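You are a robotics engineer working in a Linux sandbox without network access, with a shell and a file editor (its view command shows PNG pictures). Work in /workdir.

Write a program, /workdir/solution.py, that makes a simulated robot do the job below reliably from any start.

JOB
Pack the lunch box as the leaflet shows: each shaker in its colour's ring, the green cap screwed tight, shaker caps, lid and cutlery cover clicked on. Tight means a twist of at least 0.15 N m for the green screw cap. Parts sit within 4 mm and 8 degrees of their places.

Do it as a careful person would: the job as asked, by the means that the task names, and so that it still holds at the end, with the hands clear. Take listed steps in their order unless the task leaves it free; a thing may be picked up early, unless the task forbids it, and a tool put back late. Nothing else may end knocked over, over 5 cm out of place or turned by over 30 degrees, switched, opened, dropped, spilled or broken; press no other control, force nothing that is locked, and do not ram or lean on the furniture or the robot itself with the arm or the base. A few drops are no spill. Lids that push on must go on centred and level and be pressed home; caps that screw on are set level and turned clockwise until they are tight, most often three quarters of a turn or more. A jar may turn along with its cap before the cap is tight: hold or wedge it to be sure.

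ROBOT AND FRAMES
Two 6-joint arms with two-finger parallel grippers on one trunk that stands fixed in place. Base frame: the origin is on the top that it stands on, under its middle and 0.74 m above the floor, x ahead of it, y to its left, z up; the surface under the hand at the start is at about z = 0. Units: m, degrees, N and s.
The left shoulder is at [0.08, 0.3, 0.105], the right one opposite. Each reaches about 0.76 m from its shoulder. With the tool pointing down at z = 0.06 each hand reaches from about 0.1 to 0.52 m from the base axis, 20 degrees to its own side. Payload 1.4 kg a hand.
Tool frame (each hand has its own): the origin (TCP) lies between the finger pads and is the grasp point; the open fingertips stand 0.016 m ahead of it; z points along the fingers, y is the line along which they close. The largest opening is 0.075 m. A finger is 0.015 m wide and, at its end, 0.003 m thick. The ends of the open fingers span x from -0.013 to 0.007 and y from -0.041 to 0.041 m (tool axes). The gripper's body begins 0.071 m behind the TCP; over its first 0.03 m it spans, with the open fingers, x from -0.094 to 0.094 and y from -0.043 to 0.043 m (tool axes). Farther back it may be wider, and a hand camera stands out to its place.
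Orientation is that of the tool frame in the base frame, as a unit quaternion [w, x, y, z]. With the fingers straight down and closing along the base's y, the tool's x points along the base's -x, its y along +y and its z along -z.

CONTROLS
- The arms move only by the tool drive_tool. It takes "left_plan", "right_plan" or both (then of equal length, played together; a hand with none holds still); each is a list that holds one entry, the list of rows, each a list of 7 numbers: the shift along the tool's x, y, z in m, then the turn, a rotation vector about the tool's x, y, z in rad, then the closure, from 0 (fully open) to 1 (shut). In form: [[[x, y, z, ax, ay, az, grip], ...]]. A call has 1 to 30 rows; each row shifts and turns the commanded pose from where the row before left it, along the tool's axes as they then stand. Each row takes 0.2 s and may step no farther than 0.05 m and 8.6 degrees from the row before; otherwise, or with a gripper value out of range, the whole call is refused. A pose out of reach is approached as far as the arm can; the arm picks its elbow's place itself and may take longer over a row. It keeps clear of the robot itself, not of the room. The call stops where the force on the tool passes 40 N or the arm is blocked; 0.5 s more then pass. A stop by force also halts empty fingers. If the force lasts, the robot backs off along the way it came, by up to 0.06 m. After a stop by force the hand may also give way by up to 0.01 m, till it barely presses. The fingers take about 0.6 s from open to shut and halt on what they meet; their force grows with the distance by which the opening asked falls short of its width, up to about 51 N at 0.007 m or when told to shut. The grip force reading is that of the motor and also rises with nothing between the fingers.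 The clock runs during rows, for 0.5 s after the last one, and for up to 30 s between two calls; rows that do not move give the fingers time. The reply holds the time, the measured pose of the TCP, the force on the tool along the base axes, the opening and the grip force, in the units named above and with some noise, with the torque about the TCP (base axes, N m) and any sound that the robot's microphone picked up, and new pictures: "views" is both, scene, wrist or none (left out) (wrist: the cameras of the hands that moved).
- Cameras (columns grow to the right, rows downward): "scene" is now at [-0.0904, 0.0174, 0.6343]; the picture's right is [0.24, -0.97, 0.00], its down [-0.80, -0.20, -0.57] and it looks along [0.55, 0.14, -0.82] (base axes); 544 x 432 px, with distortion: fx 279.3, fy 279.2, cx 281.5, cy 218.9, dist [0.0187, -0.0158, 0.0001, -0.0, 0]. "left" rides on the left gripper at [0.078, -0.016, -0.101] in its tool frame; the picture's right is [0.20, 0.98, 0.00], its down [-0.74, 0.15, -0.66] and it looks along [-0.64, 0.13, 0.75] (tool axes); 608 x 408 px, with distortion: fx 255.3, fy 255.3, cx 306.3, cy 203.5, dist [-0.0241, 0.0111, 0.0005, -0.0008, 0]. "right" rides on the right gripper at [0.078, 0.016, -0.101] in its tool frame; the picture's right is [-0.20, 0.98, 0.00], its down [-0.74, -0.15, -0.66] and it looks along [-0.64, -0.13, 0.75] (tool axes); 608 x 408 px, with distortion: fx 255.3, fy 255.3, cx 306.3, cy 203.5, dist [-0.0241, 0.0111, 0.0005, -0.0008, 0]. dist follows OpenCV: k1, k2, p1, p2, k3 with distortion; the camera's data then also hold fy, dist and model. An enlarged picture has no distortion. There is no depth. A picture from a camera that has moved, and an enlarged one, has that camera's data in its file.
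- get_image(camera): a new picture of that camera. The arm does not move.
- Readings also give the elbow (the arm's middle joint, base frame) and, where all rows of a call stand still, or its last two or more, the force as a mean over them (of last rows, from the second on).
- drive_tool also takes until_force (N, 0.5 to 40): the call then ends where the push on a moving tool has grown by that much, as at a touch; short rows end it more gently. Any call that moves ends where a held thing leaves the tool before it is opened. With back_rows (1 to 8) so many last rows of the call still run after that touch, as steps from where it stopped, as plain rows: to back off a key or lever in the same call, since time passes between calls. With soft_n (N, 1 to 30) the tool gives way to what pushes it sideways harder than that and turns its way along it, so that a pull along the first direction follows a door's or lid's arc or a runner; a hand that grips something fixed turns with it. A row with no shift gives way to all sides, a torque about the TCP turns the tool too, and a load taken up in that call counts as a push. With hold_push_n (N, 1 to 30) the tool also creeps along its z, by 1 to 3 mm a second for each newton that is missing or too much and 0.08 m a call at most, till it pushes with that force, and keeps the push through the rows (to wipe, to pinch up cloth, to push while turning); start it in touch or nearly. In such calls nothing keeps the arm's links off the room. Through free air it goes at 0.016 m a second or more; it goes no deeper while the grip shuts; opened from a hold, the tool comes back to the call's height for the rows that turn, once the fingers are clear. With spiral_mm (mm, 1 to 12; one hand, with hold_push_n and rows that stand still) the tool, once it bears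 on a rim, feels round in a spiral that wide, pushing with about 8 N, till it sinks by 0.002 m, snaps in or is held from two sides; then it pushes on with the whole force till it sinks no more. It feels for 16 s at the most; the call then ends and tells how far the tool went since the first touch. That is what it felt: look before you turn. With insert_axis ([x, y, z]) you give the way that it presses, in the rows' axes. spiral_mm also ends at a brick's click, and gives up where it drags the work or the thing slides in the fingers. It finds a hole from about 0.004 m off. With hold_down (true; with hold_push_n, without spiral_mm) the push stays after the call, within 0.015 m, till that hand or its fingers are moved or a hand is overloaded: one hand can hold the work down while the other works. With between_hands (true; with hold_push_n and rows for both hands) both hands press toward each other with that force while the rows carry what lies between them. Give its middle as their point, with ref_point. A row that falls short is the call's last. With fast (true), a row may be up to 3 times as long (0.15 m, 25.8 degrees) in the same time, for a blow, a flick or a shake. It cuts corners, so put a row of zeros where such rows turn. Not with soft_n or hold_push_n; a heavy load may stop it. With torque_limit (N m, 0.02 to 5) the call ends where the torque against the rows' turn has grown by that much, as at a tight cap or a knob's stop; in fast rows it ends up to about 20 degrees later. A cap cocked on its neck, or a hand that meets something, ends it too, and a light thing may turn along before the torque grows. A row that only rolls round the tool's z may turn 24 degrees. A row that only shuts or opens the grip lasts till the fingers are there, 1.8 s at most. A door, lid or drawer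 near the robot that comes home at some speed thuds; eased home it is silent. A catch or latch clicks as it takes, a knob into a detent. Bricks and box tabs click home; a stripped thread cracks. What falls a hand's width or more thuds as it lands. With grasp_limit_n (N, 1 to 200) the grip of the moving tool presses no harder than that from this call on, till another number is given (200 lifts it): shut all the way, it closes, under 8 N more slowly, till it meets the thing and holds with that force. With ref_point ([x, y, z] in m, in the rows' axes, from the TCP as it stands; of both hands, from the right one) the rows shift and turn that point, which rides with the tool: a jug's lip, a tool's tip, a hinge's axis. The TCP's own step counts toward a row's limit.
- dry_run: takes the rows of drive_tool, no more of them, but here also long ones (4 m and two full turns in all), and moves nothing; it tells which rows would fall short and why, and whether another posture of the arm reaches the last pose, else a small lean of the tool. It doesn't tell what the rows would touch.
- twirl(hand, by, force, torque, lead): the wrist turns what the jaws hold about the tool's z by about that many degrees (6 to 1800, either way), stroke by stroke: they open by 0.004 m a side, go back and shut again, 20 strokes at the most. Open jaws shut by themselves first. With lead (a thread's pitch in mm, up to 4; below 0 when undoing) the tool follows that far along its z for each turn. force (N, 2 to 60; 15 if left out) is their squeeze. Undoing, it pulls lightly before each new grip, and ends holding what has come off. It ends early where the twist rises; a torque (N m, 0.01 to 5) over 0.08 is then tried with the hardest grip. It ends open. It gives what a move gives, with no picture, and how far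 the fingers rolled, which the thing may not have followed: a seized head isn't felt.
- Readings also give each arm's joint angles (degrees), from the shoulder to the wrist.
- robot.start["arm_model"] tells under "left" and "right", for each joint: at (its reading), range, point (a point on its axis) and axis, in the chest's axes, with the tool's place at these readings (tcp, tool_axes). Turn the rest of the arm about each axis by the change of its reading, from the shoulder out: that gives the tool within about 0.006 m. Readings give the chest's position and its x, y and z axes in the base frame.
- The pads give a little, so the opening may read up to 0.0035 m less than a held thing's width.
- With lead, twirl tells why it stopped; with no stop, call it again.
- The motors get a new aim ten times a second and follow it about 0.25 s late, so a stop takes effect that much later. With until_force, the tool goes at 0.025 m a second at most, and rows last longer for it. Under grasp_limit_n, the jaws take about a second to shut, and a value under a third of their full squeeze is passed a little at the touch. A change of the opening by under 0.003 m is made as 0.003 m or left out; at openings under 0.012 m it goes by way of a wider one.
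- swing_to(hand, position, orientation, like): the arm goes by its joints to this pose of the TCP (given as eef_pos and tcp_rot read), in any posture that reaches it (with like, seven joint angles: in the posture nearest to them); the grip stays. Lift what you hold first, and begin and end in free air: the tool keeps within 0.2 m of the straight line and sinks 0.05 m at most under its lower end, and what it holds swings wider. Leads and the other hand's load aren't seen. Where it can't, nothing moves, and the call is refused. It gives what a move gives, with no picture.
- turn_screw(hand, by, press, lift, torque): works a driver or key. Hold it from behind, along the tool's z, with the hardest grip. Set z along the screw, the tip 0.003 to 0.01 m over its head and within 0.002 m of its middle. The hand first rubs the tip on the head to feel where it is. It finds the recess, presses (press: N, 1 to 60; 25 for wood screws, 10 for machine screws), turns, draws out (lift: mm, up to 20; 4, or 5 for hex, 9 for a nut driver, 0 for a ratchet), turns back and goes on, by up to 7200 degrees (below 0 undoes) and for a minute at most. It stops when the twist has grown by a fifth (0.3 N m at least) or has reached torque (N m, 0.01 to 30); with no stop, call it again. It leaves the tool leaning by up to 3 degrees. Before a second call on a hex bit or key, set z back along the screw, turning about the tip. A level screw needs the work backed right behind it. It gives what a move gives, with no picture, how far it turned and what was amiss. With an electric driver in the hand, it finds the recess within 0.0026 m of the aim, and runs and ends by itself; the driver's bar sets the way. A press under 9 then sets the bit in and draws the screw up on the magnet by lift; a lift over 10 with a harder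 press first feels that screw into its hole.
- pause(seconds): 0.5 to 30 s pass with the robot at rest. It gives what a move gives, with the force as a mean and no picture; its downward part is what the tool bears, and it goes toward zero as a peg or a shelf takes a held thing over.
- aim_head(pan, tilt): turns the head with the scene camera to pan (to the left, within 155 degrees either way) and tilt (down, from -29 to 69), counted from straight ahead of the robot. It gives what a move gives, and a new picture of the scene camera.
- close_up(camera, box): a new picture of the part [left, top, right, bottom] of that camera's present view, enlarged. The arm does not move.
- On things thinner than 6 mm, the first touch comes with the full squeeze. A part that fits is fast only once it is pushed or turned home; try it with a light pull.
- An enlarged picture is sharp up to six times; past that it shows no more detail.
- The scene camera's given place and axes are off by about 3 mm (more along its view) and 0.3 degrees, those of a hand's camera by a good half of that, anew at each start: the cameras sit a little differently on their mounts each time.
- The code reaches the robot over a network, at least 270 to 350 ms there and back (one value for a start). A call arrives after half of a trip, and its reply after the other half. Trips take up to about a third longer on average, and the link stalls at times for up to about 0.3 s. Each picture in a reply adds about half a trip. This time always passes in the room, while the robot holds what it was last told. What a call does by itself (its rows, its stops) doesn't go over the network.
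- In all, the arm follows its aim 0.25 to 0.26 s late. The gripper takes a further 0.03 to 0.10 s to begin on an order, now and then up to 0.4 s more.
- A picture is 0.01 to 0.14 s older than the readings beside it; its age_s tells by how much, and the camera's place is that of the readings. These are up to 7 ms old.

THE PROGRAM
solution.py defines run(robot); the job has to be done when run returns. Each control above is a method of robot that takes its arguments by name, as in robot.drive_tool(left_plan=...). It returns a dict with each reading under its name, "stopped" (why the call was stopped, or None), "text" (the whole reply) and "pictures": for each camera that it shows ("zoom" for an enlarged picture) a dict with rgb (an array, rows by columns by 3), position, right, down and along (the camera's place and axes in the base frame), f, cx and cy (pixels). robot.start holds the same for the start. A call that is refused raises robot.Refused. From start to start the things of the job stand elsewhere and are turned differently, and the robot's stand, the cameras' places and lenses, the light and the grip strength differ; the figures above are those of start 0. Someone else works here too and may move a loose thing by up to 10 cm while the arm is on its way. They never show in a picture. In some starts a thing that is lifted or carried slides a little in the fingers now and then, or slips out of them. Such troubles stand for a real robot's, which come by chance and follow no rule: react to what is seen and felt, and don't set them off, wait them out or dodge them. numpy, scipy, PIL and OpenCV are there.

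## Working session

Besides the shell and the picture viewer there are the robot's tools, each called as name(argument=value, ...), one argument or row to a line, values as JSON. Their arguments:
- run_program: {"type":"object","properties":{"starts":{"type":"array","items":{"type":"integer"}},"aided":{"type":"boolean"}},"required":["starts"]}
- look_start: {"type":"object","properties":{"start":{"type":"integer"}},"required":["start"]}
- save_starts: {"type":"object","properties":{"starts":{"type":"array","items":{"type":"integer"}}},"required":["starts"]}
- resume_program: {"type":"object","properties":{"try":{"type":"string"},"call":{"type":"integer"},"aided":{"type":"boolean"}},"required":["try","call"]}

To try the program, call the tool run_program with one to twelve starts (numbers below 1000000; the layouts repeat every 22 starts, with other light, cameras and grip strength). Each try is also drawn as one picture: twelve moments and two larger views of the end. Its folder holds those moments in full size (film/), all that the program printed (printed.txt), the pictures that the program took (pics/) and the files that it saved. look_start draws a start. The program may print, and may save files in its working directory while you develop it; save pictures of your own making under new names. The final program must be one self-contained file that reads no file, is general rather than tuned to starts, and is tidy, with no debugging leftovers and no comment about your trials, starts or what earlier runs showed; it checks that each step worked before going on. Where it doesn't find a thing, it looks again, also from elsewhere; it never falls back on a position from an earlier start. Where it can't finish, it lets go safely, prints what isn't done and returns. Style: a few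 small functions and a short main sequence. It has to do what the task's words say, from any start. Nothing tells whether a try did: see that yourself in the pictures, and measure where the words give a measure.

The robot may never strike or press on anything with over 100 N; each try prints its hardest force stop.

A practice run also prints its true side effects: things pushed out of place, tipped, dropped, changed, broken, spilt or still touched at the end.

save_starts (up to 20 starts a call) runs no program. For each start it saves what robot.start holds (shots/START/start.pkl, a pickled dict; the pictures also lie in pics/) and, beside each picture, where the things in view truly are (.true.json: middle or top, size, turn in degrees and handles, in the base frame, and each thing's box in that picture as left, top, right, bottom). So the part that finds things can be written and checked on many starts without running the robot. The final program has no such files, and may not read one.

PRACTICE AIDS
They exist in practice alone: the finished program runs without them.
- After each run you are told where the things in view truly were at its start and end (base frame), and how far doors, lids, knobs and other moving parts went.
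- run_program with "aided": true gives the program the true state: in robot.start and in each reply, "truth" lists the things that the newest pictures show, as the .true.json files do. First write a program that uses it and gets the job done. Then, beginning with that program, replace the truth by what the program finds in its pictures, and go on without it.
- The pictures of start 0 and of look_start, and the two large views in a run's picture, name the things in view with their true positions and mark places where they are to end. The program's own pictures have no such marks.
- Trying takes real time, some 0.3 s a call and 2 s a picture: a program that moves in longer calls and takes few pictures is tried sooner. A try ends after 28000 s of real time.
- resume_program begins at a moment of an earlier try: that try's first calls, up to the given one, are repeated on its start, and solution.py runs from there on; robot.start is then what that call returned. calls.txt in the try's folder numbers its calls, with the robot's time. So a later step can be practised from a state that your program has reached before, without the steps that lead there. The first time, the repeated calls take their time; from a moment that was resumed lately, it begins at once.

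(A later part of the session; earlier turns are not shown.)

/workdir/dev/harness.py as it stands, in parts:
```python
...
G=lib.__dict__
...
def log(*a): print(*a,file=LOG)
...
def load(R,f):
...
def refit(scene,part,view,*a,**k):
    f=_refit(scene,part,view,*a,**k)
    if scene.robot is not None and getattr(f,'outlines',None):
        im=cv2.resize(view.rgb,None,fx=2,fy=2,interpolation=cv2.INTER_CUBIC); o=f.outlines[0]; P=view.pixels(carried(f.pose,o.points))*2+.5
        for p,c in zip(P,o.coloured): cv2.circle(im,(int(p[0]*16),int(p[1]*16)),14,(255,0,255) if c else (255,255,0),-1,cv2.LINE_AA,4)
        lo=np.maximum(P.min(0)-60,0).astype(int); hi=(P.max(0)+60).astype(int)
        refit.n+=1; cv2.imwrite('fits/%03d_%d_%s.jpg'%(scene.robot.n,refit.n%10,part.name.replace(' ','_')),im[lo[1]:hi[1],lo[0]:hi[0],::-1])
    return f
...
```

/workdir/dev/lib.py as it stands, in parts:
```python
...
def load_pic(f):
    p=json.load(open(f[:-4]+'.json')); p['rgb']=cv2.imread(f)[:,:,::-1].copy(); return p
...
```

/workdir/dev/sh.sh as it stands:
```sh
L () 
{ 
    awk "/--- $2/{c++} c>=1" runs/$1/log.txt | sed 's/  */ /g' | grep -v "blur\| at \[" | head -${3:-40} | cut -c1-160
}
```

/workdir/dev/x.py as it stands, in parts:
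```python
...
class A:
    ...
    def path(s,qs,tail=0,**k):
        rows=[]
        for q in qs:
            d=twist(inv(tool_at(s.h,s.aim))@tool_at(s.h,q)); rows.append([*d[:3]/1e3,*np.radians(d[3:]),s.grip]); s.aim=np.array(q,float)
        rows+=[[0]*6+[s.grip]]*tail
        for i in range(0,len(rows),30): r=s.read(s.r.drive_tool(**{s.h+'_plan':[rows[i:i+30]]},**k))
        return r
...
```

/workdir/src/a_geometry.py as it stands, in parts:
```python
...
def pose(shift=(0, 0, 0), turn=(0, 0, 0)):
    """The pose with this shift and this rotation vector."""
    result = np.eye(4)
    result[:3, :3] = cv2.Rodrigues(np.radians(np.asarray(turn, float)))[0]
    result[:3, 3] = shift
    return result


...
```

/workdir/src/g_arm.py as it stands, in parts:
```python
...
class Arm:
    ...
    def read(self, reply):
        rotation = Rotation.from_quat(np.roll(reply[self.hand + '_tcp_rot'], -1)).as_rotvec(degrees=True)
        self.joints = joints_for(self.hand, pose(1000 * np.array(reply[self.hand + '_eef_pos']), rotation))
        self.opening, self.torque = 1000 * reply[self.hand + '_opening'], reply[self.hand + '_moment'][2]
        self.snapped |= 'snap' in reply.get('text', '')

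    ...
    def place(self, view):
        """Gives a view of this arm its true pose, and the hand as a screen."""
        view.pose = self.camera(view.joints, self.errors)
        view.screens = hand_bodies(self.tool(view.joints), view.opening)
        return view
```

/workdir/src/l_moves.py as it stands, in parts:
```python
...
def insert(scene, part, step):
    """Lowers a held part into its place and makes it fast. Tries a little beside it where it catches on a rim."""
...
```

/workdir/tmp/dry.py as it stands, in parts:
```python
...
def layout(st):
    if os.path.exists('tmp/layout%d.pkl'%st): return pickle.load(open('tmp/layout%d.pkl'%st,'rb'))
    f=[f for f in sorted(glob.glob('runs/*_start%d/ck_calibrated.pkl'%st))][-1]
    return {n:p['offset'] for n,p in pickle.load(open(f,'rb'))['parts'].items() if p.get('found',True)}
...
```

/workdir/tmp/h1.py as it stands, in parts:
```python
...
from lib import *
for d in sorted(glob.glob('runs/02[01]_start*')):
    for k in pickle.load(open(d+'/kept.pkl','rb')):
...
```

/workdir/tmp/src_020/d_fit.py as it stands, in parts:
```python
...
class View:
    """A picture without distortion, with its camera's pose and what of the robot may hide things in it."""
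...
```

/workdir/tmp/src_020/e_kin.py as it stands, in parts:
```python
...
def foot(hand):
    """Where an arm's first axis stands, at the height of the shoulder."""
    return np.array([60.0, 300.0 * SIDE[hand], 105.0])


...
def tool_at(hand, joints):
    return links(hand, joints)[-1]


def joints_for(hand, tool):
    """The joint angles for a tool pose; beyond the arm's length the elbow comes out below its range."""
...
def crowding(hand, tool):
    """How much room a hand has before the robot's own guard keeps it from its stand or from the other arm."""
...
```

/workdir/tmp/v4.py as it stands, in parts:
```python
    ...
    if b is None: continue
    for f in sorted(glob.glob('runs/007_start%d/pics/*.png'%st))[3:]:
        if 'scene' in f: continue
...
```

View /workdir/tmp/a.png

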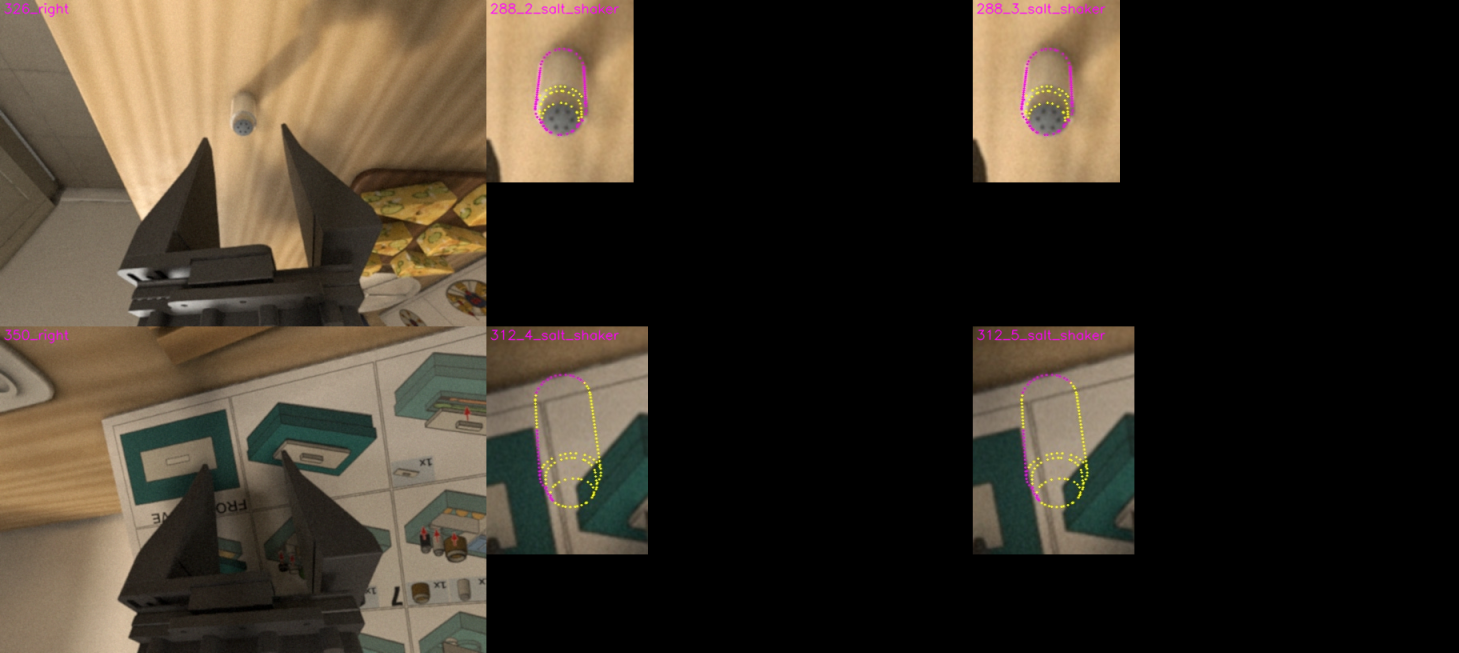

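```bash
cd /workdir; source dev/sh.sh; head -8 runs/021_start35/log.txt | cut -c1-260 | tail -2; L 021_start35 "frittata 1" 150 | grep -v "side view\|checkpoint\|TRUE\|  down" | cut -c1-110
```

```text
== checkpoint calibrated call 79 t 217.2 cpu 37
survey (array([2.3, 2.2]), {'ice pack': array([ 28., -21.,   0., -89.])})
--- frittata 1 # 155
plan frittata 1 4.4 ('left', 12.0) None 0.1 4.4
 locate frittata 1 0.94 125 [-0.3 1.4 -2. -1.1 0.3 -0.1]
 locate frittata 1 0.98 445 [-0.3 -0.2 0.9 0.4 0.3 0.3]
 grasp frittata 1 [ 0.4 0.3 1. -0.3 -0. -0. ] opening 42.2 43
#164 STOP stopped in row 5 (left hand): the held thing left the tool; the commanded pose is now the measured o
TROUBLE the left arm was stopped: stopped in row 5 (left hand): the held thing left the tool; the commanded po
--- frittata 1 # 165
plan frittata 1 4.6 ('left', 12.0) None 0.4 4.4
 locate frittata 1 0.9 130 [-4.5 1.4 3.6 -0.4 -0. 0. ]
 locate frittata 1 0.98 445 [0.2 1.4 0.4 1. 0.5 0.3]
 grasp frittata 1 [-0. 2.7 1.9 -0.4 -0.1 -0.4] opening 42.4 43
 in hand frittata 1 0.99 290 [-0.9 0. 1.7 -0.3 -0.5 0.2]
 locate box 0.81 718 [-0.4 -0.4 1.2 -0.1 0.3 -0.2]
 down [-0.8 -0.5 0.5 0.3 -0.1 0.1]
 locate box 0.79 797 [-0.1 0.1 0.2 -0.1 0.1 -0.1]
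 verify frittata 1 0.96 118 [-1.4 -0.7 1.1 0.2 -0.4 0.4]
--- frittata 2 # 216
plan frittata 2 3.8 ('left', 0.0) None 0.1 3.7
 locate frittata 2 0.92 122 [ 1.3 -0.1 -2. -0. -0.1 0.3]
 locate frittata 2 0.99 445 [-0.8 0.3 0.9 0.4 1.7 0.4]
 grasp frittata 2 [ 0.4 -0.2 2.1 -0.3 -0.1 -0. ] opening 41.6 43
 in hand frittata 2 0.97 296 [-1.2 -0.1 4.7 0.2 0.3 0.9]
 locate box 0.77 645 [ 0.2 0.3 -0.6 0. 0.1 0. ]
 down [ 0.1 1.7 3.1 -0. -0.3 0.1]
 locate box 0.82 711 [ 0.1 0.3 -0.1 0. 0.1 0. ]
 verify frittata 2 0.87 82 [-1.2 1.8 1.1 -0.1 -0.3 1.2]
--- ice pack # 242
plan ice pack 11.0 ('left', 35.0) None 5.5 3.6
 moved ice pack 0.3 [-57. 1.9 -0. -0. -0. -0.9]
 locate ice pack 0.66 132 [ 4.2 -0.2 -2.6 -0.1 0.1 -0.2]
 search ice pack 0.38 412 None
TROUBLE the ice pack is not where it was
--- ice pack # 247
plan ice pack 18.4 ('left', 24.14) [320. 380. 30.] 6.8 3.6
 locate ice pack 0.91 191 [-0. 0.6 -4.5 1.5 -1.7 0.5]
 locate ice pack 0.96 400 [-0.6 -0.3 0.2 0. 0.3 -0. ]
 grasp ice pack [ 0.1 -0.7 1.6 -0. 0.3 -0.1] opening 50.3 45
plan ice pack 3.6 ('left', 0.0) None 0.0 3.6
 locate ice pack 0.83 174 [-0.5 -0.9 -2.3 0. 0.2 0.2]
 locate ice pack 0.97 400 [-0. 0.5 -1.2 -0. 0.4 0.1]
 grasp ice pack [-0.2 -0.5 0.7 -0.1 -0.1 -0. ] opening 45.8 45
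 in hand ice pack 0.95 320 [-1.3 -0.7 -0.5 -0.8 2.5 -0.4]
 locate box 0.79 644 [ 0.3 -0.1 0.4 -0. -0. -0.1]
 down [-0.2 0.1 0.8 0.1 -0.2 -0.1]
 locate box 0.67 579 [-0.2 -0.1 0. -0. 0. 0. ]
 verify ice pack 0.88 151 [-2.6 0.7 0.6 1.3 1.5 -0.3]
--- tomato 1 # 313
plan tomato 1 0.8 ('left', 0.0) None 0.0 0.8
 locate tomato 1 1.0 53 [ 2.4 -1. -3.1 0. 0. 0. ]
 locate tomato 1 1.0 334 [-1.1 0.8 3.1 -0. 0. -0. ]
 locate tomato 1 1.0 334 [-0.4 0.2 0.4 -0. -0. -0. ]
 grasp tomato 1 [-1. -0.2 0.4 0. -0.2 -0.1] opening 22.6 24
 in hand tomato 1 0.73 224 [ 0.1 -0.2 0. -0. -0. -0. ]
 locate box 0.74 596 [-0.2 -0. -0.9 0. -0. 0.1]
 down [0.8 1.3 1.7 0.2 0.1 0.1]
 locate box 0.78 635 [ 0.1 0.3 0.1 0. -0. -0. ]
 verify tomato 1 0.98 42 [ 0.1 1.3 0. -0. 0. -0. ]
--- tomato 2 # 340
plan tomato 2 0.9 ('left', 0.0) None 0.0 0.9
 locate tomato 2 1.0 53 [ 3.1 0.2 -4.1 0. 0. 0. ]
 locate tomato 2 0.99 334 [-0.3 0.3 1.6 0. -0. 0. ]
 grasp tomato 2 [ 1.2 0.2 1.7 -0.3 0. -0.1] opening 23.6 24
 in hand tomato 2 1.0 243 [ 0.4 0.9 -0. -0. -0. -0. ]
 locate box 0.77 611 [ 0.7 0.3 0.5 0. 0. -0.1]
 down [-1.1 -2.2 0.1 -0.2 0.3 0.2]
 locate box 0.77 594 [ 0.3 0.1 -0.2 0. -0. 0. ]
 verify tomato 2 0.95 43 [ 0.3 -0.8 -0.4 0. 0. -0. ]
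--- tomato 3 # 363
plan tomato 3 1.9 ('left', 0.0) None 1.2 0.7
 locate tomato 3 1.0 54 [ 1.3 0.3 -1.2 0. 0. 0. ]
 locate tomato 3 0.99 334 [-0.2 0.2 0.6 0. -0. 0. ]
 grasp tomato 3 [-0.8 -0.8 0.6 -0.4 -0.2 -0.2] opening 23.0 24
 in hand tomato 3 0.56 249 [ 0.2 -0.5 0. 0. -0. 0. ]
 locate box 0.78 615 [-1.3 -0.3 -0.5 -0. 0. -0. ]
 down [ 0.3 0.9 1. 0.1 -0. 0. ]
 locate box 0.78 637 [ 0.1 -0.1 0.3 0. 0. 0. ]
 verify tomato 3 0.98 52 [-0.1 1.2 0.6 -0. 0. -0. ]
--- pepper shaker # 388
plan pepper shaker 1.7 ('left', 0.0) None 0.0 1.7
 locate pepper shaker 0.83 127 [ 1.4 -0.5 -0.7 0. -0. -0. ]
 locate pepper shaker 0.91 379 [-0.1 0.3 0. 0. 0. -0. ]
 grasp pepper shaker [ 0.2 -0.5 1.1 -0.1 -0.2 -0.1] opening 18.8 20
 in hand pepper shaker 0.71 230 [-0.6 -0.5 0.3 -0.1 0.2 0. ]
 search box 0.64 410 None
TROUBLE the box is not where it was
--- pepper shaker # 399
 in hand pepper shaker 0.97 231 [-0.5 0.8 0.2 -0.2 0.1 -0. ]
plan pepper shaker 1.7 ('left', 0.0) None 0.0 1.7
 locate pepper shaker 0.82 128 [-0.3 -0.3 -0.5 -0. -0. -0. ]
 locate pepper shaker 0.91 380 [ 0.1 0.2 0.4 0. 0. -0. ]
 grasp pepper shaker [-0.3 -0.4 0.4 -0.1 0.1 -0.1] opening 18.8 20
 in hand pepper shaker 0.75 236 [ 0. 0. 1.1 -0.5 0.2 -0. ]
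 locate box 0.67 398 [ 1.8 1.8 -0.7 0.5 0.2 -0. ]
 down [ 0.4 0.5 -0.4 0. -0.5 0.1]
 locate box 0.67 437 [-0. -0. 0.3 -0.1 0.3 0. ]
 verify pepper shaker 0.44 104 [-0.1 -0.5 -0.1 -0.6 -0. 0. ]
TROUBLE the pepper shaker does not sit right
--- pepper shaker # 453
plan pepper shaker 3.0 ('left', 0.0) None 1.4 1.7
 search pepper shaker 0.43 94 None
TROUBLE the pepper shaker is not where it was
--- pepper shaker # 455
TROUBLE not found: pepper shaker
--- pepper shaker # 540
TROUBLE not found: pepper shaker
--- pepper shaker # 625
TROUBLE not found: pepper shaker
--- pepper shaker # 710
TROUBLE not found: pepper shaker
Not done: pepper shaker, salt shaker, pot, black cap, white cap, green cap, lid, spoon, fork, cover
```

```bash
cd /workdir; d=runs/021_start35; ls $d/fits | grep "^39\|^45\|^24" | tr '\n' ' '; python3 dev/mont.py 3 0.62 $(ls $d/fits/39[0-9]_*box.jpg | tail -1) $(ls $d/fits/45[0-3]*box.jpg | tail -1) $(ls $d/fits/45[0-3]*pepper*.jpg | tail -1) $(ls $d/fits/24[0-7]*ice*.jpg)
```

```text
242_3_box.jpg 242_4_box.jpg 242_5_frittata_2.jpg 245_6_ice_pack.jpg 245_7_ice_pack.jpg 247_8_ice_pack.jpg 390_6_pot.jpg 390_7_pepper_shaker.jpg 390_8_pepper_shaker.jpg 392_9_pepper_shaker.jpg 398_0_white_cap.jpg 399_1_pepper_shaker.jpg 399_2_box.jpg 453_1_white_cap.jpg 453_2_box.jpg 453_3_pepper_shaker.jpg 455_4_box.jpg 455_5_pepper_shaker.jpg 455_6_white_cap.jpg 455_7_pepper_shaker.jpg 
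```

View /workdir/tmp/a.png

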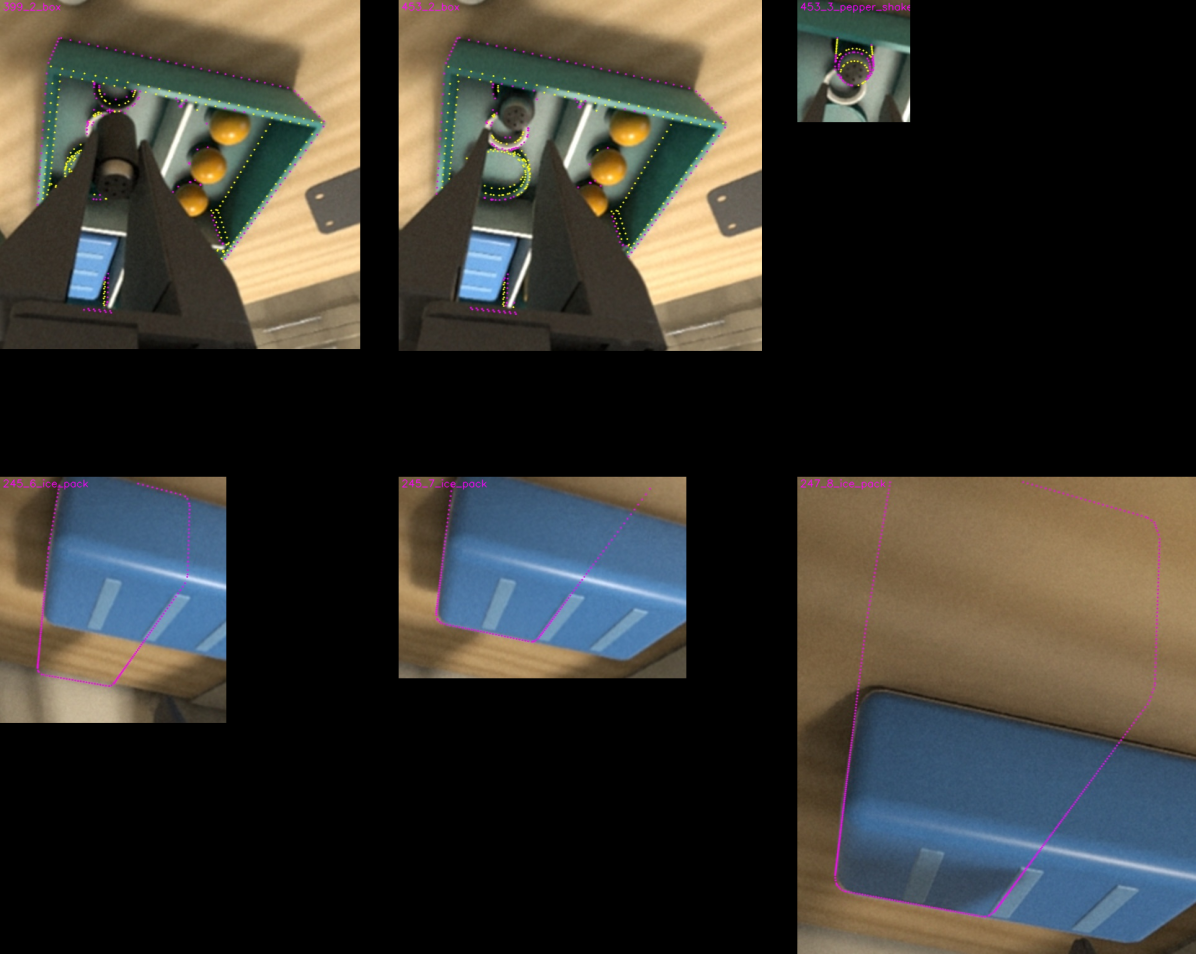

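```bash
cd /workdir; cat dev/sv.py | head -40; head -c 600 runs/021_start35/calls.txt; sed -n '450,456p' runs/021_start35/calls.txt | cut -c1-150; cat runs/021_start35/pics/$(ls runs/021_start35/pics | grep 'left.json' | sed -n 40p)
```

```text
"""Offline surveys: recorded head tiles and the truth at that time."""
import sys; sys.path.insert(0,'/workdir/dev')
from lib import *
import lib
TRUE={'box':'lunch box','lid':'lunch box lid','cover':'cutlery cover','frittata':'frittata square','tomato':'orange tomato','pot':'dressing pot','green cap':'green screw cap','white cap':'white shaker cap','black cap':'black shaker cap','spoon':'travel spoon','fork':'travel fork'}
def surveys():
    out=[]
    for d in sorted(glob.glob('/workdir/runs/0*')):
        P=sorted(glob.glob(d+'/pics/*zoom.png'))
        if len(P)<12: continue
        if os.path.exists(d+'/truth.json'): out.append((d,P[:-1],json.load(open(d+'/truth.json'))))
        elif os.path.exists(d+'/log.pkl') and int(d.split('/')[-1][:3])>=12 and int(os.path.basename(P[11])[:3])<30:
            T={}
            for n,name,k,r in pickle.load(open(d+'/log.pkl','rb'))[:27]:
                for t in r.get('truth') or []: T[(t['name'],tuple(np.round(np.array(t['centre'])*100)))]=t
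            if T: out.append((d,P[:12],list(T.values())))
    return out
def tiles(P): return [View(load_pic(f)) for f in P]
def true_poses(T,name):
    n=name.rstrip(' 123'); return [truth_pose(t) for t in T if t['name']==TRUE.get(n,n)]
1 0.9 s swing_to
2 7.9 s drive_tool
3 9.8 s drive_tool
4 10.9 s swing_to
5 17.8 s drive_tool
6 19.7 s drive_tool
7 21.5 s aim_head
8 22.0 s close_up
9 22.6 s close_up
10 24.4 s aim_head
11 25.0 s close_up
12 25.6 s close_up
13 27.5 s aim_head
14 28.0 s close_up
15 28.6 s close_up
16 30.5 s aim_head
17 31.0 s close_up
18 31.6 s close_up
19 33.4 s aim_head
20 34.0 s close_up
21 34.5 s close_up
22 36.4 s aim_head
23 36.9 s close_up
24 37.5 s close_up
25 53.2 s drive_tool
26 58.4 s drive_tool
27 64.1 s drive_tool
28 64.5 s get_image
29 71.2 s drive_tool
30 71.5 s get_image
31 77.6 s drive_tool
32 450 994.9 s drive_tool
451 997.1 s drive_tool
452 999.2 s drive_tool
453 999.6 s get_image
454 1003.1 s drive_tool
455 1003.5 s get_image
456 1011.1 s drive_tool
{"position": [0.0873, 0.5221, 0.1769], "right": [0.5887, 0.8083, -0.0084], "down": [0.6116, -0.4387, 0.6584], "along": [0.5285, -0.3928, -0.7526], "f": 255.3, "cx": 306.3, "cy": 203.5, "fy": 255.3, "dist": [-0.0241, 0.0111, 0.0005, -0.0008, 0], "model": "radial", "age_s": 0.042}
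```

```bash
cd /workdir; cat > dev/replay.py <<'E'
"""Recorded pictures of a run by call number, and its checkpoints."""
import sys,os; sys.path.insert(0,'/workdir/dev'); os.chdir('/workdir/tmp')
from harness import *
G['refit']=refit=__import__('harness')._refit
os.chdir('/workdir')
def shots(d):
    L=[(n,name,k,r) for n,name,k,r in pickle.load(open(d+'/log.pkl','rb'))]
    P=[f for f in sorted(glob.glob(d+'/pics/*.png'),key=lambda f:int(os.path.basename(f).split('_')[0])) if not os.path.basename(f).startswith('000_')]
    C=[l for l in L if l[1] in('get_image','close_up','aim_head')]
    return {n:(f,name,k,r) for (n,name,k,r),f in zip(C,P)}
def hand_view(scene,shot):
    f,name,k,r=shot; arm=[a for a in scene.arms if a.hand==k['camera']][0]; v=View(load_pic(f))
    v.joints=joints_for(arm.hand,v.pose@inv(arm.stated_mount)); v.opening=1000*r.get(arm.hand+'_opening',arm.opening/1000); return arm.place(v)
def checkpoints(d):
    out=[]
    for f in glob.glob(d+'/ck_*.pkl'): out.append((pickle.load(open(f,'rb'))['n'],os.path.basename(f)[3:-4].replace('_',' '),f))
    return sorted(out)
E
cat > tmp/v2.py <<'E'
import sys; sys.path.insert(0,'/workdir/dev')
from replay import *
res={}
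for d in sorted(glob.glob('runs/02[01]_start*')):
    S=shots(d)
    for n,name,f in checkpoints(d):
        if n not in S or S[n][1]!='get_image' or name in('calibrated','lid','spoon','fork'): continue
        scene=load(None,f); v=hand_view(scene,S[n])
        for step in STEPS:
            if step.base!='box' or step.part=='lid': continue
            part=scene[step.part]; there=step.part in scene.done
            if not there: keep=(part.offset,part.carrier,part.found); part.put(scene['box'].pose@step.offset,scene['box'])
            tilt=0 if part.kind is TOMATO else 2
            fit=refit(scene,part,v,(2.5,2.5,1,tilt,tilt,4 if part.kind.period else 0),6)
            if not there: part.offset,part.carrier,part.found=keep
            if fit.count>=25: res.setdefault((step.part.rstrip(' 123'),there),[]).append(fit.score)
for k in sorted(res): print(k,len(res[k]),np.percentile(res[k],[0,5,25,50,75,95,100]))
E
python3 tmp/v2.py
```

```text
('frittata', False) 44 [0.01 0.01 0.01 0.03 0.06 0.14 0.36]
('frittata', True) 90 [0.17 0.47 0.71 0.86 0.95 0.99 1.  ]
('ice pack', False) 34 [0.01 0.02 0.05 0.13 0.22 0.4  0.51]
('ice pack', True) 42 [0.59 0.68 0.83 0.92 0.97 1.   1.  ]
('long divider', True) 86 [0.54 0.68 0.85 0.93 0.96 0.99 1.  ]
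('pepper shaker', False) 33 [0.11 0.13 0.18 0.23 0.25 0.35 0.6 ]
('pepper shaker', True) 19 [0.52 0.59 0.66 0.75 0.79 0.86 0.9 ]
('pot', False) 69 [0.04 0.05 0.07 0.09 0.13 0.32 0.37]
('pot', True) 6 [0.8  0.81 0.83 0.84 0.86 0.87 0.87]
('salt shaker', False) 46 [0.08 0.11 0.16 0.2  0.38 0.79 0.86]
('salt shaker', True) 12 [0.7  0.71 0.83 0.86 0.91 0.93 0.95]
('short divider', False) 10 [0.05 0.06 0.08 0.11 0.19 0.32 0.33]
('short divider', True) 71 [0.66 0.74 0.84 0.88 0.93 0.97 1.  ]
('tomato', False) 78 [0.02 0.02 0.03 0.04 0.04 0.05 0.94]
('tomato', True) 96 [0.79 0.9  0.96 1.   1.   1.   1.  ]
```

```bash
cd /workdir; cat dev/top.py | head -40; cat tmp/dry.py; ls shots
```

```text
import sys; sys.path.insert(0,'/workdir/dev')
from lib import *
COL={'teal':(0,140,130),'white':(170,170,170),'black':(0,0,0),'green':(0,200,0),'orange':(255,100,0),'tomato':(255,150,0),'blue':(0,80,255),'yellow':(220,200,0),'amber':(140,90,0),'slate':(110,110,180),'walnut':(90,50,20),'oak':(160,120,70),'steel':(120,120,120),'robot':(60,60,60)}
def top(poses,s=.36,extra=()):
    im=np.full((int(860*s),int(1420*s),3),255,np.uint8)
    px=lambda P:np.int32(np.c_[940-P[:,1],730-P[:,0]]*s*16)
    for n,at in list(poses.items())+list(extra):
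        if at is None: continue
        for so in (THINGS[n].solids if n!='stand' else STAND[:5]):
            P=carried(at,so.points)[:,:2]; cv2.polylines(im,[px(P[ConvexHull(P).vertices])],True,COL[so.colour],1,cv2.LINE_AA,4)
    for y in(300,-300):
        for r in(42,160,450): cv2.circle(im,tuple(map(int,px(np.array([[60,y]]))[0])),int(r*s*16),(255,170,170),1,cv2.LINE_AA,4)
    im[-1]=0; im[:,-1]=0
    return im
def layout(st):
    if os.path.exists('/workdir/tmp/layout%d.pkl'%st): return pickle.load(open('/workdir/tmp/layout%d.pkl'%st,'rb'))
    f=[f for f in sorted(glob.glob('/workdir/runs/*_start%d/ck_calibrated.pkl'%st))][-1]
    return {n:p['offset'] for n,p in pickle.load(open(f,'rb'))['parts'].items() if p.get('found',True)}
if __name__=='__main__':
    S=list(map(int,sys.argv[1:])); mont([top(layout(st)) for st in S],'/workdir/tmp/a.png',3,1,S)
"""dry.py N...: runs the job's logic on a layout with perfect arms and sight."""
import sys; sys.path.insert(0,'/workdir/dev')
from lib import *
import lib,re
G=lib.__dict__
class Fake:
    n=0; last={'left_contact_force':0,'right_contact_force':0}
    def __init__(s,st): s.start=pickle.load(open('shots/%d/start.pkl'%st,'rb'))
    def mark(s,*a): pass
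def layout(st):
    if os.path.exists('tmp/layout%d.pkl'%st): return pickle.load(open('tmp/layout%d.pkl'%st,'rb'))
    f=[f for f in sorted(glob.glob('runs/*_start%d/ck_calibrated.pkl'%st))][-1]
    return {n:p['offset'] for n,p in pickle.load(open(f,'rb'))['parts'].items() if p.get('found',True)}
def follow(s,path):
    s.robot.n+=1; s.aim=s.goal=s.joints=path[-1]
    if slack(np.array(path)).min()<-1.5: out.append('!range %s'%np.array(path)[slack(np.array(path)).argmin()].round())
    if min(crowding(s.hand,s.tool(j)) for j in path)<-8: out.append('!crowd %.0f'%min(crowding(s.hand,s.tool(j)) for j in path))
    s.snapped|=s.push>15; s.torque=.4
    if s.closure<1: s.opening=75*(1-s.closure)
def grip(s,opening,force=200):
    s.robot.n+=1; s.closure=1-opening/75; s.opening=opening or getattr(s,'wanted',0)
Arm.follow,Arm.grip=follow,grip
def look(s,points=None): s.robot.n+=1
Arm.look=look
_take=take
def take(scene,part,hold): hold.arm.wanted=hold.width; _take(scene,part,hold)
G.update(take=take,locate=lambda *a:0,keep_up=lambda *a:0,check_hold=lambda *a:0,verify=lambda *a:0,inspect=lambda *a:0,seek=lambda *a:0)
def pr(*a):
    t=' '.join(map(str,a))
    if a[0]=='plan': out.append('| %s %.0f %s%s%s'%(a[1].replace(' divider','D').replace('frittata ','F').replace('tomato ','T').replace(' shaker',''),a[2],a[3] and a[3][0][0],a[3] and a[3][1],'' if a[4] is None else '*'))
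    elif a[0]=='TROUBLE' or 'Not done' in t or a[0] in('room','draw'): out.append('!!'+t)
    elif 'blur' in t and V: out.append('b%s'%a[2])
    elif 'side view' in t and V: out.append('>%s'%a[1])
G['print']=pr
V='-v' in sys.argv
def make(st):
    scene=Scene(Fake(st))
    for n,o in layout(st).items():
        if o is not None: scene[n].put(o)
    for a in scene.arms: a.goal=a.joints=a.aim=TUCKED.copy()
    scene.stake_out()
    return scene
if __name__=='__main__':
  for st in [int(a) for a in sys.argv[1:] if a[0]!='-']:
    out=[]; scene=make(st); t=time.time()
    for s in STEPS:
        if not scene[s.part].known: out.append('?'+s.part); scene.done.add(s.part)
    b=scene['box'].pose
    while True:
        work(scene); left=[s for s in STEPS if s.part not in scene.done]
        if not left: break
        s=left[0]; scene[s.part].put(scene[s.base].pose@s.offset,scene[s.base]); scene.done.add(s.part); out.append('FAILED')
    finish(scene)
    o=[x for k,x in enumerate(out) if x not in out[max(0,k-3):k] or x[0] in 'b>']
    print(st,twist(b)[[0,1,5]].round(),'%.0fs'%(time.time()-t),scene.robot.n,'calls',' '.join(o))
0
1
10
11
12
13
14
15
16
17
18
19
2
3
4
5
6
7
8
9
```

```bash
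cd /workdir; source dev/sh.sh; L 021_start38 "green cap" 30; cat tmp/cr.py
```

```text
--- green cap # 458
plan green cap 5.3 ('left', -12.0) None 3.3 0.8
 search green cap 0.56 160 [ 2.9 0.3 0. -0. -0. 0. ]
 locate green cap 0.67 161 [ 2.9 0.7 0.9 -0. -0. 0. ]
TROUBLE the left hand cannot get there with the green cap
--- green cap # 461
plan green cap 8.3 ('left', -24.0) None 3.8 0.8
 search green cap 0.53 157 [ 1.2 2.7 -0.9 0. 0. 0. ]
 locate green cap 0.58 157 [ 1.5 2.8 1. 0. -0. 0. ]
 locate green cap 0.66 378 [-0.1 -0.4 4.1 -0. 0. 0. ]
 locate green cap 0.73 377 [-0. 0.3 1.1 -0. 0. 0. ]
 grasp green cap [ 2. 0. 1.4 -0.2 0.2 -0.1] opening 42.1 43
#473 left hand out of reach, approached as far as the arm can: row 8 (row 8: the arm would meet the robot's body; short by 0.004 m and 2.0 degrees)
TROUBLE the left arm was stopped: out of reach
--- green cap # 474
 in hand green cap 0.71 332 [-0.1 -0.4 -0.1 -0. -0. 0. ]
plan green cap 8.5 ('left', -24.0) None 4.0 0.8
 locate green cap 0.89 157 [-0.3 -0.3 1.2 -0. 0. 0. ]
 locate green cap 0.79 372 [ 0. 0.4 -0.7 0. -0. -0. ]
 grasp green cap [ 0.9 0.2 1.5 -0. 0.3 -0.1] opening 42.1 43
#491 left hand out of reach, approached as far as the arm can: row 8 (row 8: the arm would meet the robot's body; short by 0.004 m and 2.0 degrees)
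TROUBLE the left arm was stopped: out of reach
--- green cap # 492
 in hand green cap 0.77 324 [-0.7 -0.7 1.1 0. -0. 0. ]
plan green cap 8.6 ('left', -24.0) None 4.1 0.8
 locate green cap 0.88 157 [-0.4 -0.3 0.9 -0. 0. 0. ]
 locate green cap 0.79 378 [ 0.1 0.6 -0.7 0. -0. 0. ]
 grasp green cap [ 0.4 1. 1.5 -0.2 0.3 0.1] opening 42.1 43
#509 left hand out of reach, approached as far as the arm can: row 8 (row 8: the arm would meet the robot's body; short by 0.004 m and 2.0 degrees)
TROUBLE the left arm was stopped: out of reach
import sys; sys.path.insert(0,'/workdir/dev')
from lib import *
ok=[]
for d in sorted(glob.glob('runs/%s*'%sys.argv[1])):
    if not os.path.exists(d+'/lags.pkl'): continue
    L={n:r for n,_,k,r in pickle.load(open(d+'/log.pkl','rb'))}
    for n,h,j0,j1,aim,goal,sense,_,push,rows in pickle.load(open(d+'/lags.pkl','rb')):
        if rows==30: continue
        c=crowding(h,tool_at(h,aim)); t=L[n]['text']
        if 'out of reach' in t: print(d[5:],n,h,'aim',aim.round(),'crowd %.1f'%c,'got %.1f'%crowding(h,tool_at(h,j1)),tool_at(h,aim)[:3,3].round(),t[t.index('out of reach')+45:][:130].split('\n')[0])
        elif c<6: ok.append((round(c,1),d[5:],n,aim.round()))
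ok.sort(key=lambda o:o[0]); print(len(ok)); [print(o) for o in ok[:40:4]]
```

```bash
cd /workdir; python3 tmp/cr.py 02 | cut -c1-220 | sed 's/  */ /g'; cat > tmp/feet.py <<'E'
import sys; sys.path.insert(0,'/workdir/dev')
from lib import *
for st in range(20):
    T={}
    for f in glob.glob('shots/%d/pics/*.true.json'%st):
        J=json.load(open(f)); J=J if isinstance(J,list) else J.get('things',J)
        for t in J: T[(t['name'],tuple(np.round(np.array(t['centre'][:2])*100)))]=t
    try:
        from top import layout
        L={n:p[:3,3] for n,p in layout(st).items() if p is not None and THINGS[n].holds}; src='survey'
    except Exception as e:
        L={t['name']:1000*np.array(t['centre']) for t in T.values()}; src='truth(%d)'%len(L)
    o=[]
    for n,p in L.items():
        r=min(norm(p[:2]-foot(h)[:2]) for h in SIDE)
        if r<150 or r>540: o.append('%s(%d,%d)r%d'%(n,p[0],p[1],r))
    print(st,src,' '.join(o))
E
python3 tmp/feet.py
```

```text
020_start3 320 left aim [-40. -10. 139. 60. 95. -25.] crowd -10.6 got -2.8 [135. 406. 29.] n: row 1 (row 1: the arm would meet the robot's body; short by 0.009 m and 2.0 degrees)
020_start3 443 left aim [-45. -21. 142. 60. 88. -31.] crowd -16.9 got -3.5 [135. 400. 38.] n: row 1 (row 1: the arm would meet the robot's body; short by 0.004 m and 1.0 degrees)
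020_start4 400 right aim [ 58. 11. 129. 73. 93. 2.] crowd -10.2 got -3.2 [ 122. -216. 37.] n: row 6 (row 6: the arm would meet the robot's body; short by 0.0 m and 3.0 degrees)
020_start4 402 right aim [ 58. 11. 129. 73. 93. 2.] crowd -10.2 got -4.5 [ 122. -216. 37.] n: row 4 (row 4: the arm would meet the robot's body; short by 0.002 m and 6.0 degrees)
020_start4 406 right aim [ 58. 11. 129. 73. 93. 2.] crowd -10.2 got -4.7 [ 122. -216. 37.] n: row 3 (row 3: the arm would meet the robot's body; short by 0.002 m and 5.0 degrees)
020_start4 410 right aim [ 58. 11. 129. 73. 93. 2.] crowd -10.2 got -4.8 [ 122. -216. 37.] n: row 3 (row 3: the arm would meet the robot's body; short by 0.001 m and 5.0 degrees)
020_start4 414 right aim [ 58. 11. 129. 73. 93. 2.] crowd -10.2 got -4.6 [ 122. -216. 37.] n: row 3 (row 3: the arm would meet the robot's body; short by 0.002 m and 5.0 degrees)
021_start22 764 left aim [-38. 63. 33. 39. 86. -23.] crowd 426.7 got 308.9 [569. 699. 62.] n: row 15 (row 15: joint 4 at its end (1 is at the shoulder); short by 0.015 m and 2.0 degrees)
362
(np.float64(-13.5), '020_start3', 442, array([-45., -22., 141., 62., 89., -31.]))
(np.float64(-7.4), '020_start4', 397, array([ 33., 2., 140., 59., 84., 21.]))
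(np.float64(-7.2), '020_start3', 319, array([-40., -10., 138., 63., 96., -25.]))
(np.float64(-6.9), '020_start4', 425, array([ 33., 2., 140., 60., 84., 21.]))
(np.float64(-6.6), '020_start3', 318, array([-40., -10., 138., 63., 96., -25.]))
(np.float64(-6.2), '020_start4', 367, array([ 84., 0., 115., 53., 98., 42.]))
(np.float64(-5.8), '020_start3', 317, array([-40., -10., 138., 63., 96., -25.]))
(np.float64(-5.7), '020_start4', 373, array([ 84., 3., 122., 44., 99., 42.]))
(np.float64(-5.6), '020_start2', 773, array([ 3., -19., 141., 59., 92., 19.]))
(np.float64(-5.4), '020_start2', 667, array([-12., -23., 145., 59., 89., -41.]))
0 survey cover(593,640)r633 tomato 1(559,-74)r548 tomato 2(596,-20)r604 salt shaker(120,179)r135
1 survey cover(549,653)r604
2 survey cover(556,693)r633
3 survey cover(349,832)r605 tomato 3(613,244)r556 pot(166,195)r149 pepper shaker(588,104)r563 green cap(161,278)r103 spoon(480,716)r591 fork(428,700)r543
4 survey green cap(145,-411)r140 black cap(130,-219)r107
5 survey black cap(641,-164)r597
6 survey cover(483,757)r623 tomato 1(638,83)r617 black cap(525,8)r549
7 survey cover(590,484)r561 tomato 2(582,-111)r555
8 truth(13) 
9 survey pepper shaker(624,23)r628
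10 truth(13) green screw cap(170,-206)r144
11 truth(13) green screw cap(202,-310)r142
12 survey tomato 3(615,96)r591 green cap(523,-4)r549
13 survey cover(533,858)r732 ice pack(595,118)r565
14 survey cover(572,666)r630 frittata 1(159,194)r145 tomato 3(583,22)r592
15 truth(13) frittata square(567,-44)r567
16 survey cover(428,925)r725 pot(179,349)r128 green cap(-33,262)r100 black cap(119,162)r149
17 truth(13) frittata square(567,10)r584 white shaker cap(630,24)r633
18 survey cover(624,577)r629
19 truth(13) pepper shaker(188,-269)r131
```

```bash
cd /workdir; cat > tmp/rows.py <<'E'
import sys; sys.path.insert(0,'/workdir/dev')
from lib import *
d,h,n=sys.argv[1],sys.argv[2],int(sys.argv[3])
lags={l[0]:l for l in pickle.load(open('runs/%s/lags.pkl'%d,'rb')) if l[1]==h}
L={l[0]:l for l in pickle.load(open('runs/%s/log.pkl'%d,'rb'))}
prev=max(k for k in lags if k<n); T=tool_at(h,lags[prev][4])
print(lags[prev][4].round(),T[:3,3].round(),round(crowding(h,T),1))
for k,r in enumerate(L[n][2][h+'_plan'][0][:int(sys.argv[4])]):
    T=T@pose(*np.split(np.array(r[:6])/ROW_UNITS,2)); print(k+1,joints_for(h,T).round(),T[:3,3].round(),round(crowding(h,T),1))
print([l for l in L[n][3]['text'].split('\n') if 'reach' in l])
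E
python3 tmp/rows.py 021_start38 left 473 16
```

```text
[147.  -2. 131.  74.  85.  10.] [-42. 261.  59.] 9.6
1 [147.  -5. 126.  80.  85.  10.] [-43. 260.  85.] 12.8
2 [147.  -7. 122.  87.  85.  10.] [-41. 261. 112.] 17.5
3 [154. -10. 127.  84.  80.  19.] [-47. 297. 104.] 6.3
4 [147.  -9. 126.  84.  80.  19.] [-49. 281. 103.] 9.6
5 [139.  -8. 125.  84.  80.  19.] [-48. 264. 103.] 12.8
6 [131.  -8. 125.  83.  80.  20.] [-45. 246. 102.] 16.1
7 [123.  -7. 124.  83.  80.  20.] [-39. 230. 102.] 19.4
8 [115.  -6. 124.  83.  80.  20.] [-30. 213. 101.] 22.7
9 [107.  -5. 123.  82.  80.  20.] [-18. 198. 100.] 23.2
10 [ 99.  -4. 123.  82.  80.  20.] [ -4. 185.  99.] 21.1
11 [ 91.  -3. 122.  82.  80.  21.] [ 12. 174.  99.] 20.5
12 [ 83.  -3. 122.  82.  79.  21.] [ 30. 165.  98.] 21.4
13 [ 75.  -2. 121.  81.  79.  21.] [ 50. 158.  97.] 24.0
14 [ 67.  -1. 120.  81.  79.  21.] [ 71. 155.  96.] 28.2
15 [ 60.  -0. 120.  81.  79.  21.] [ 92. 154.  94.] 34.1
16 [ 52.   1. 119.  80.  79.  22.] [114. 157.  93.] 41.3
["left hand out of reach, approached as far as the arm can: row 8 (row 8: the arm would meet the robot's body; short by 0.004 m and 2.0 degrees)"]
```

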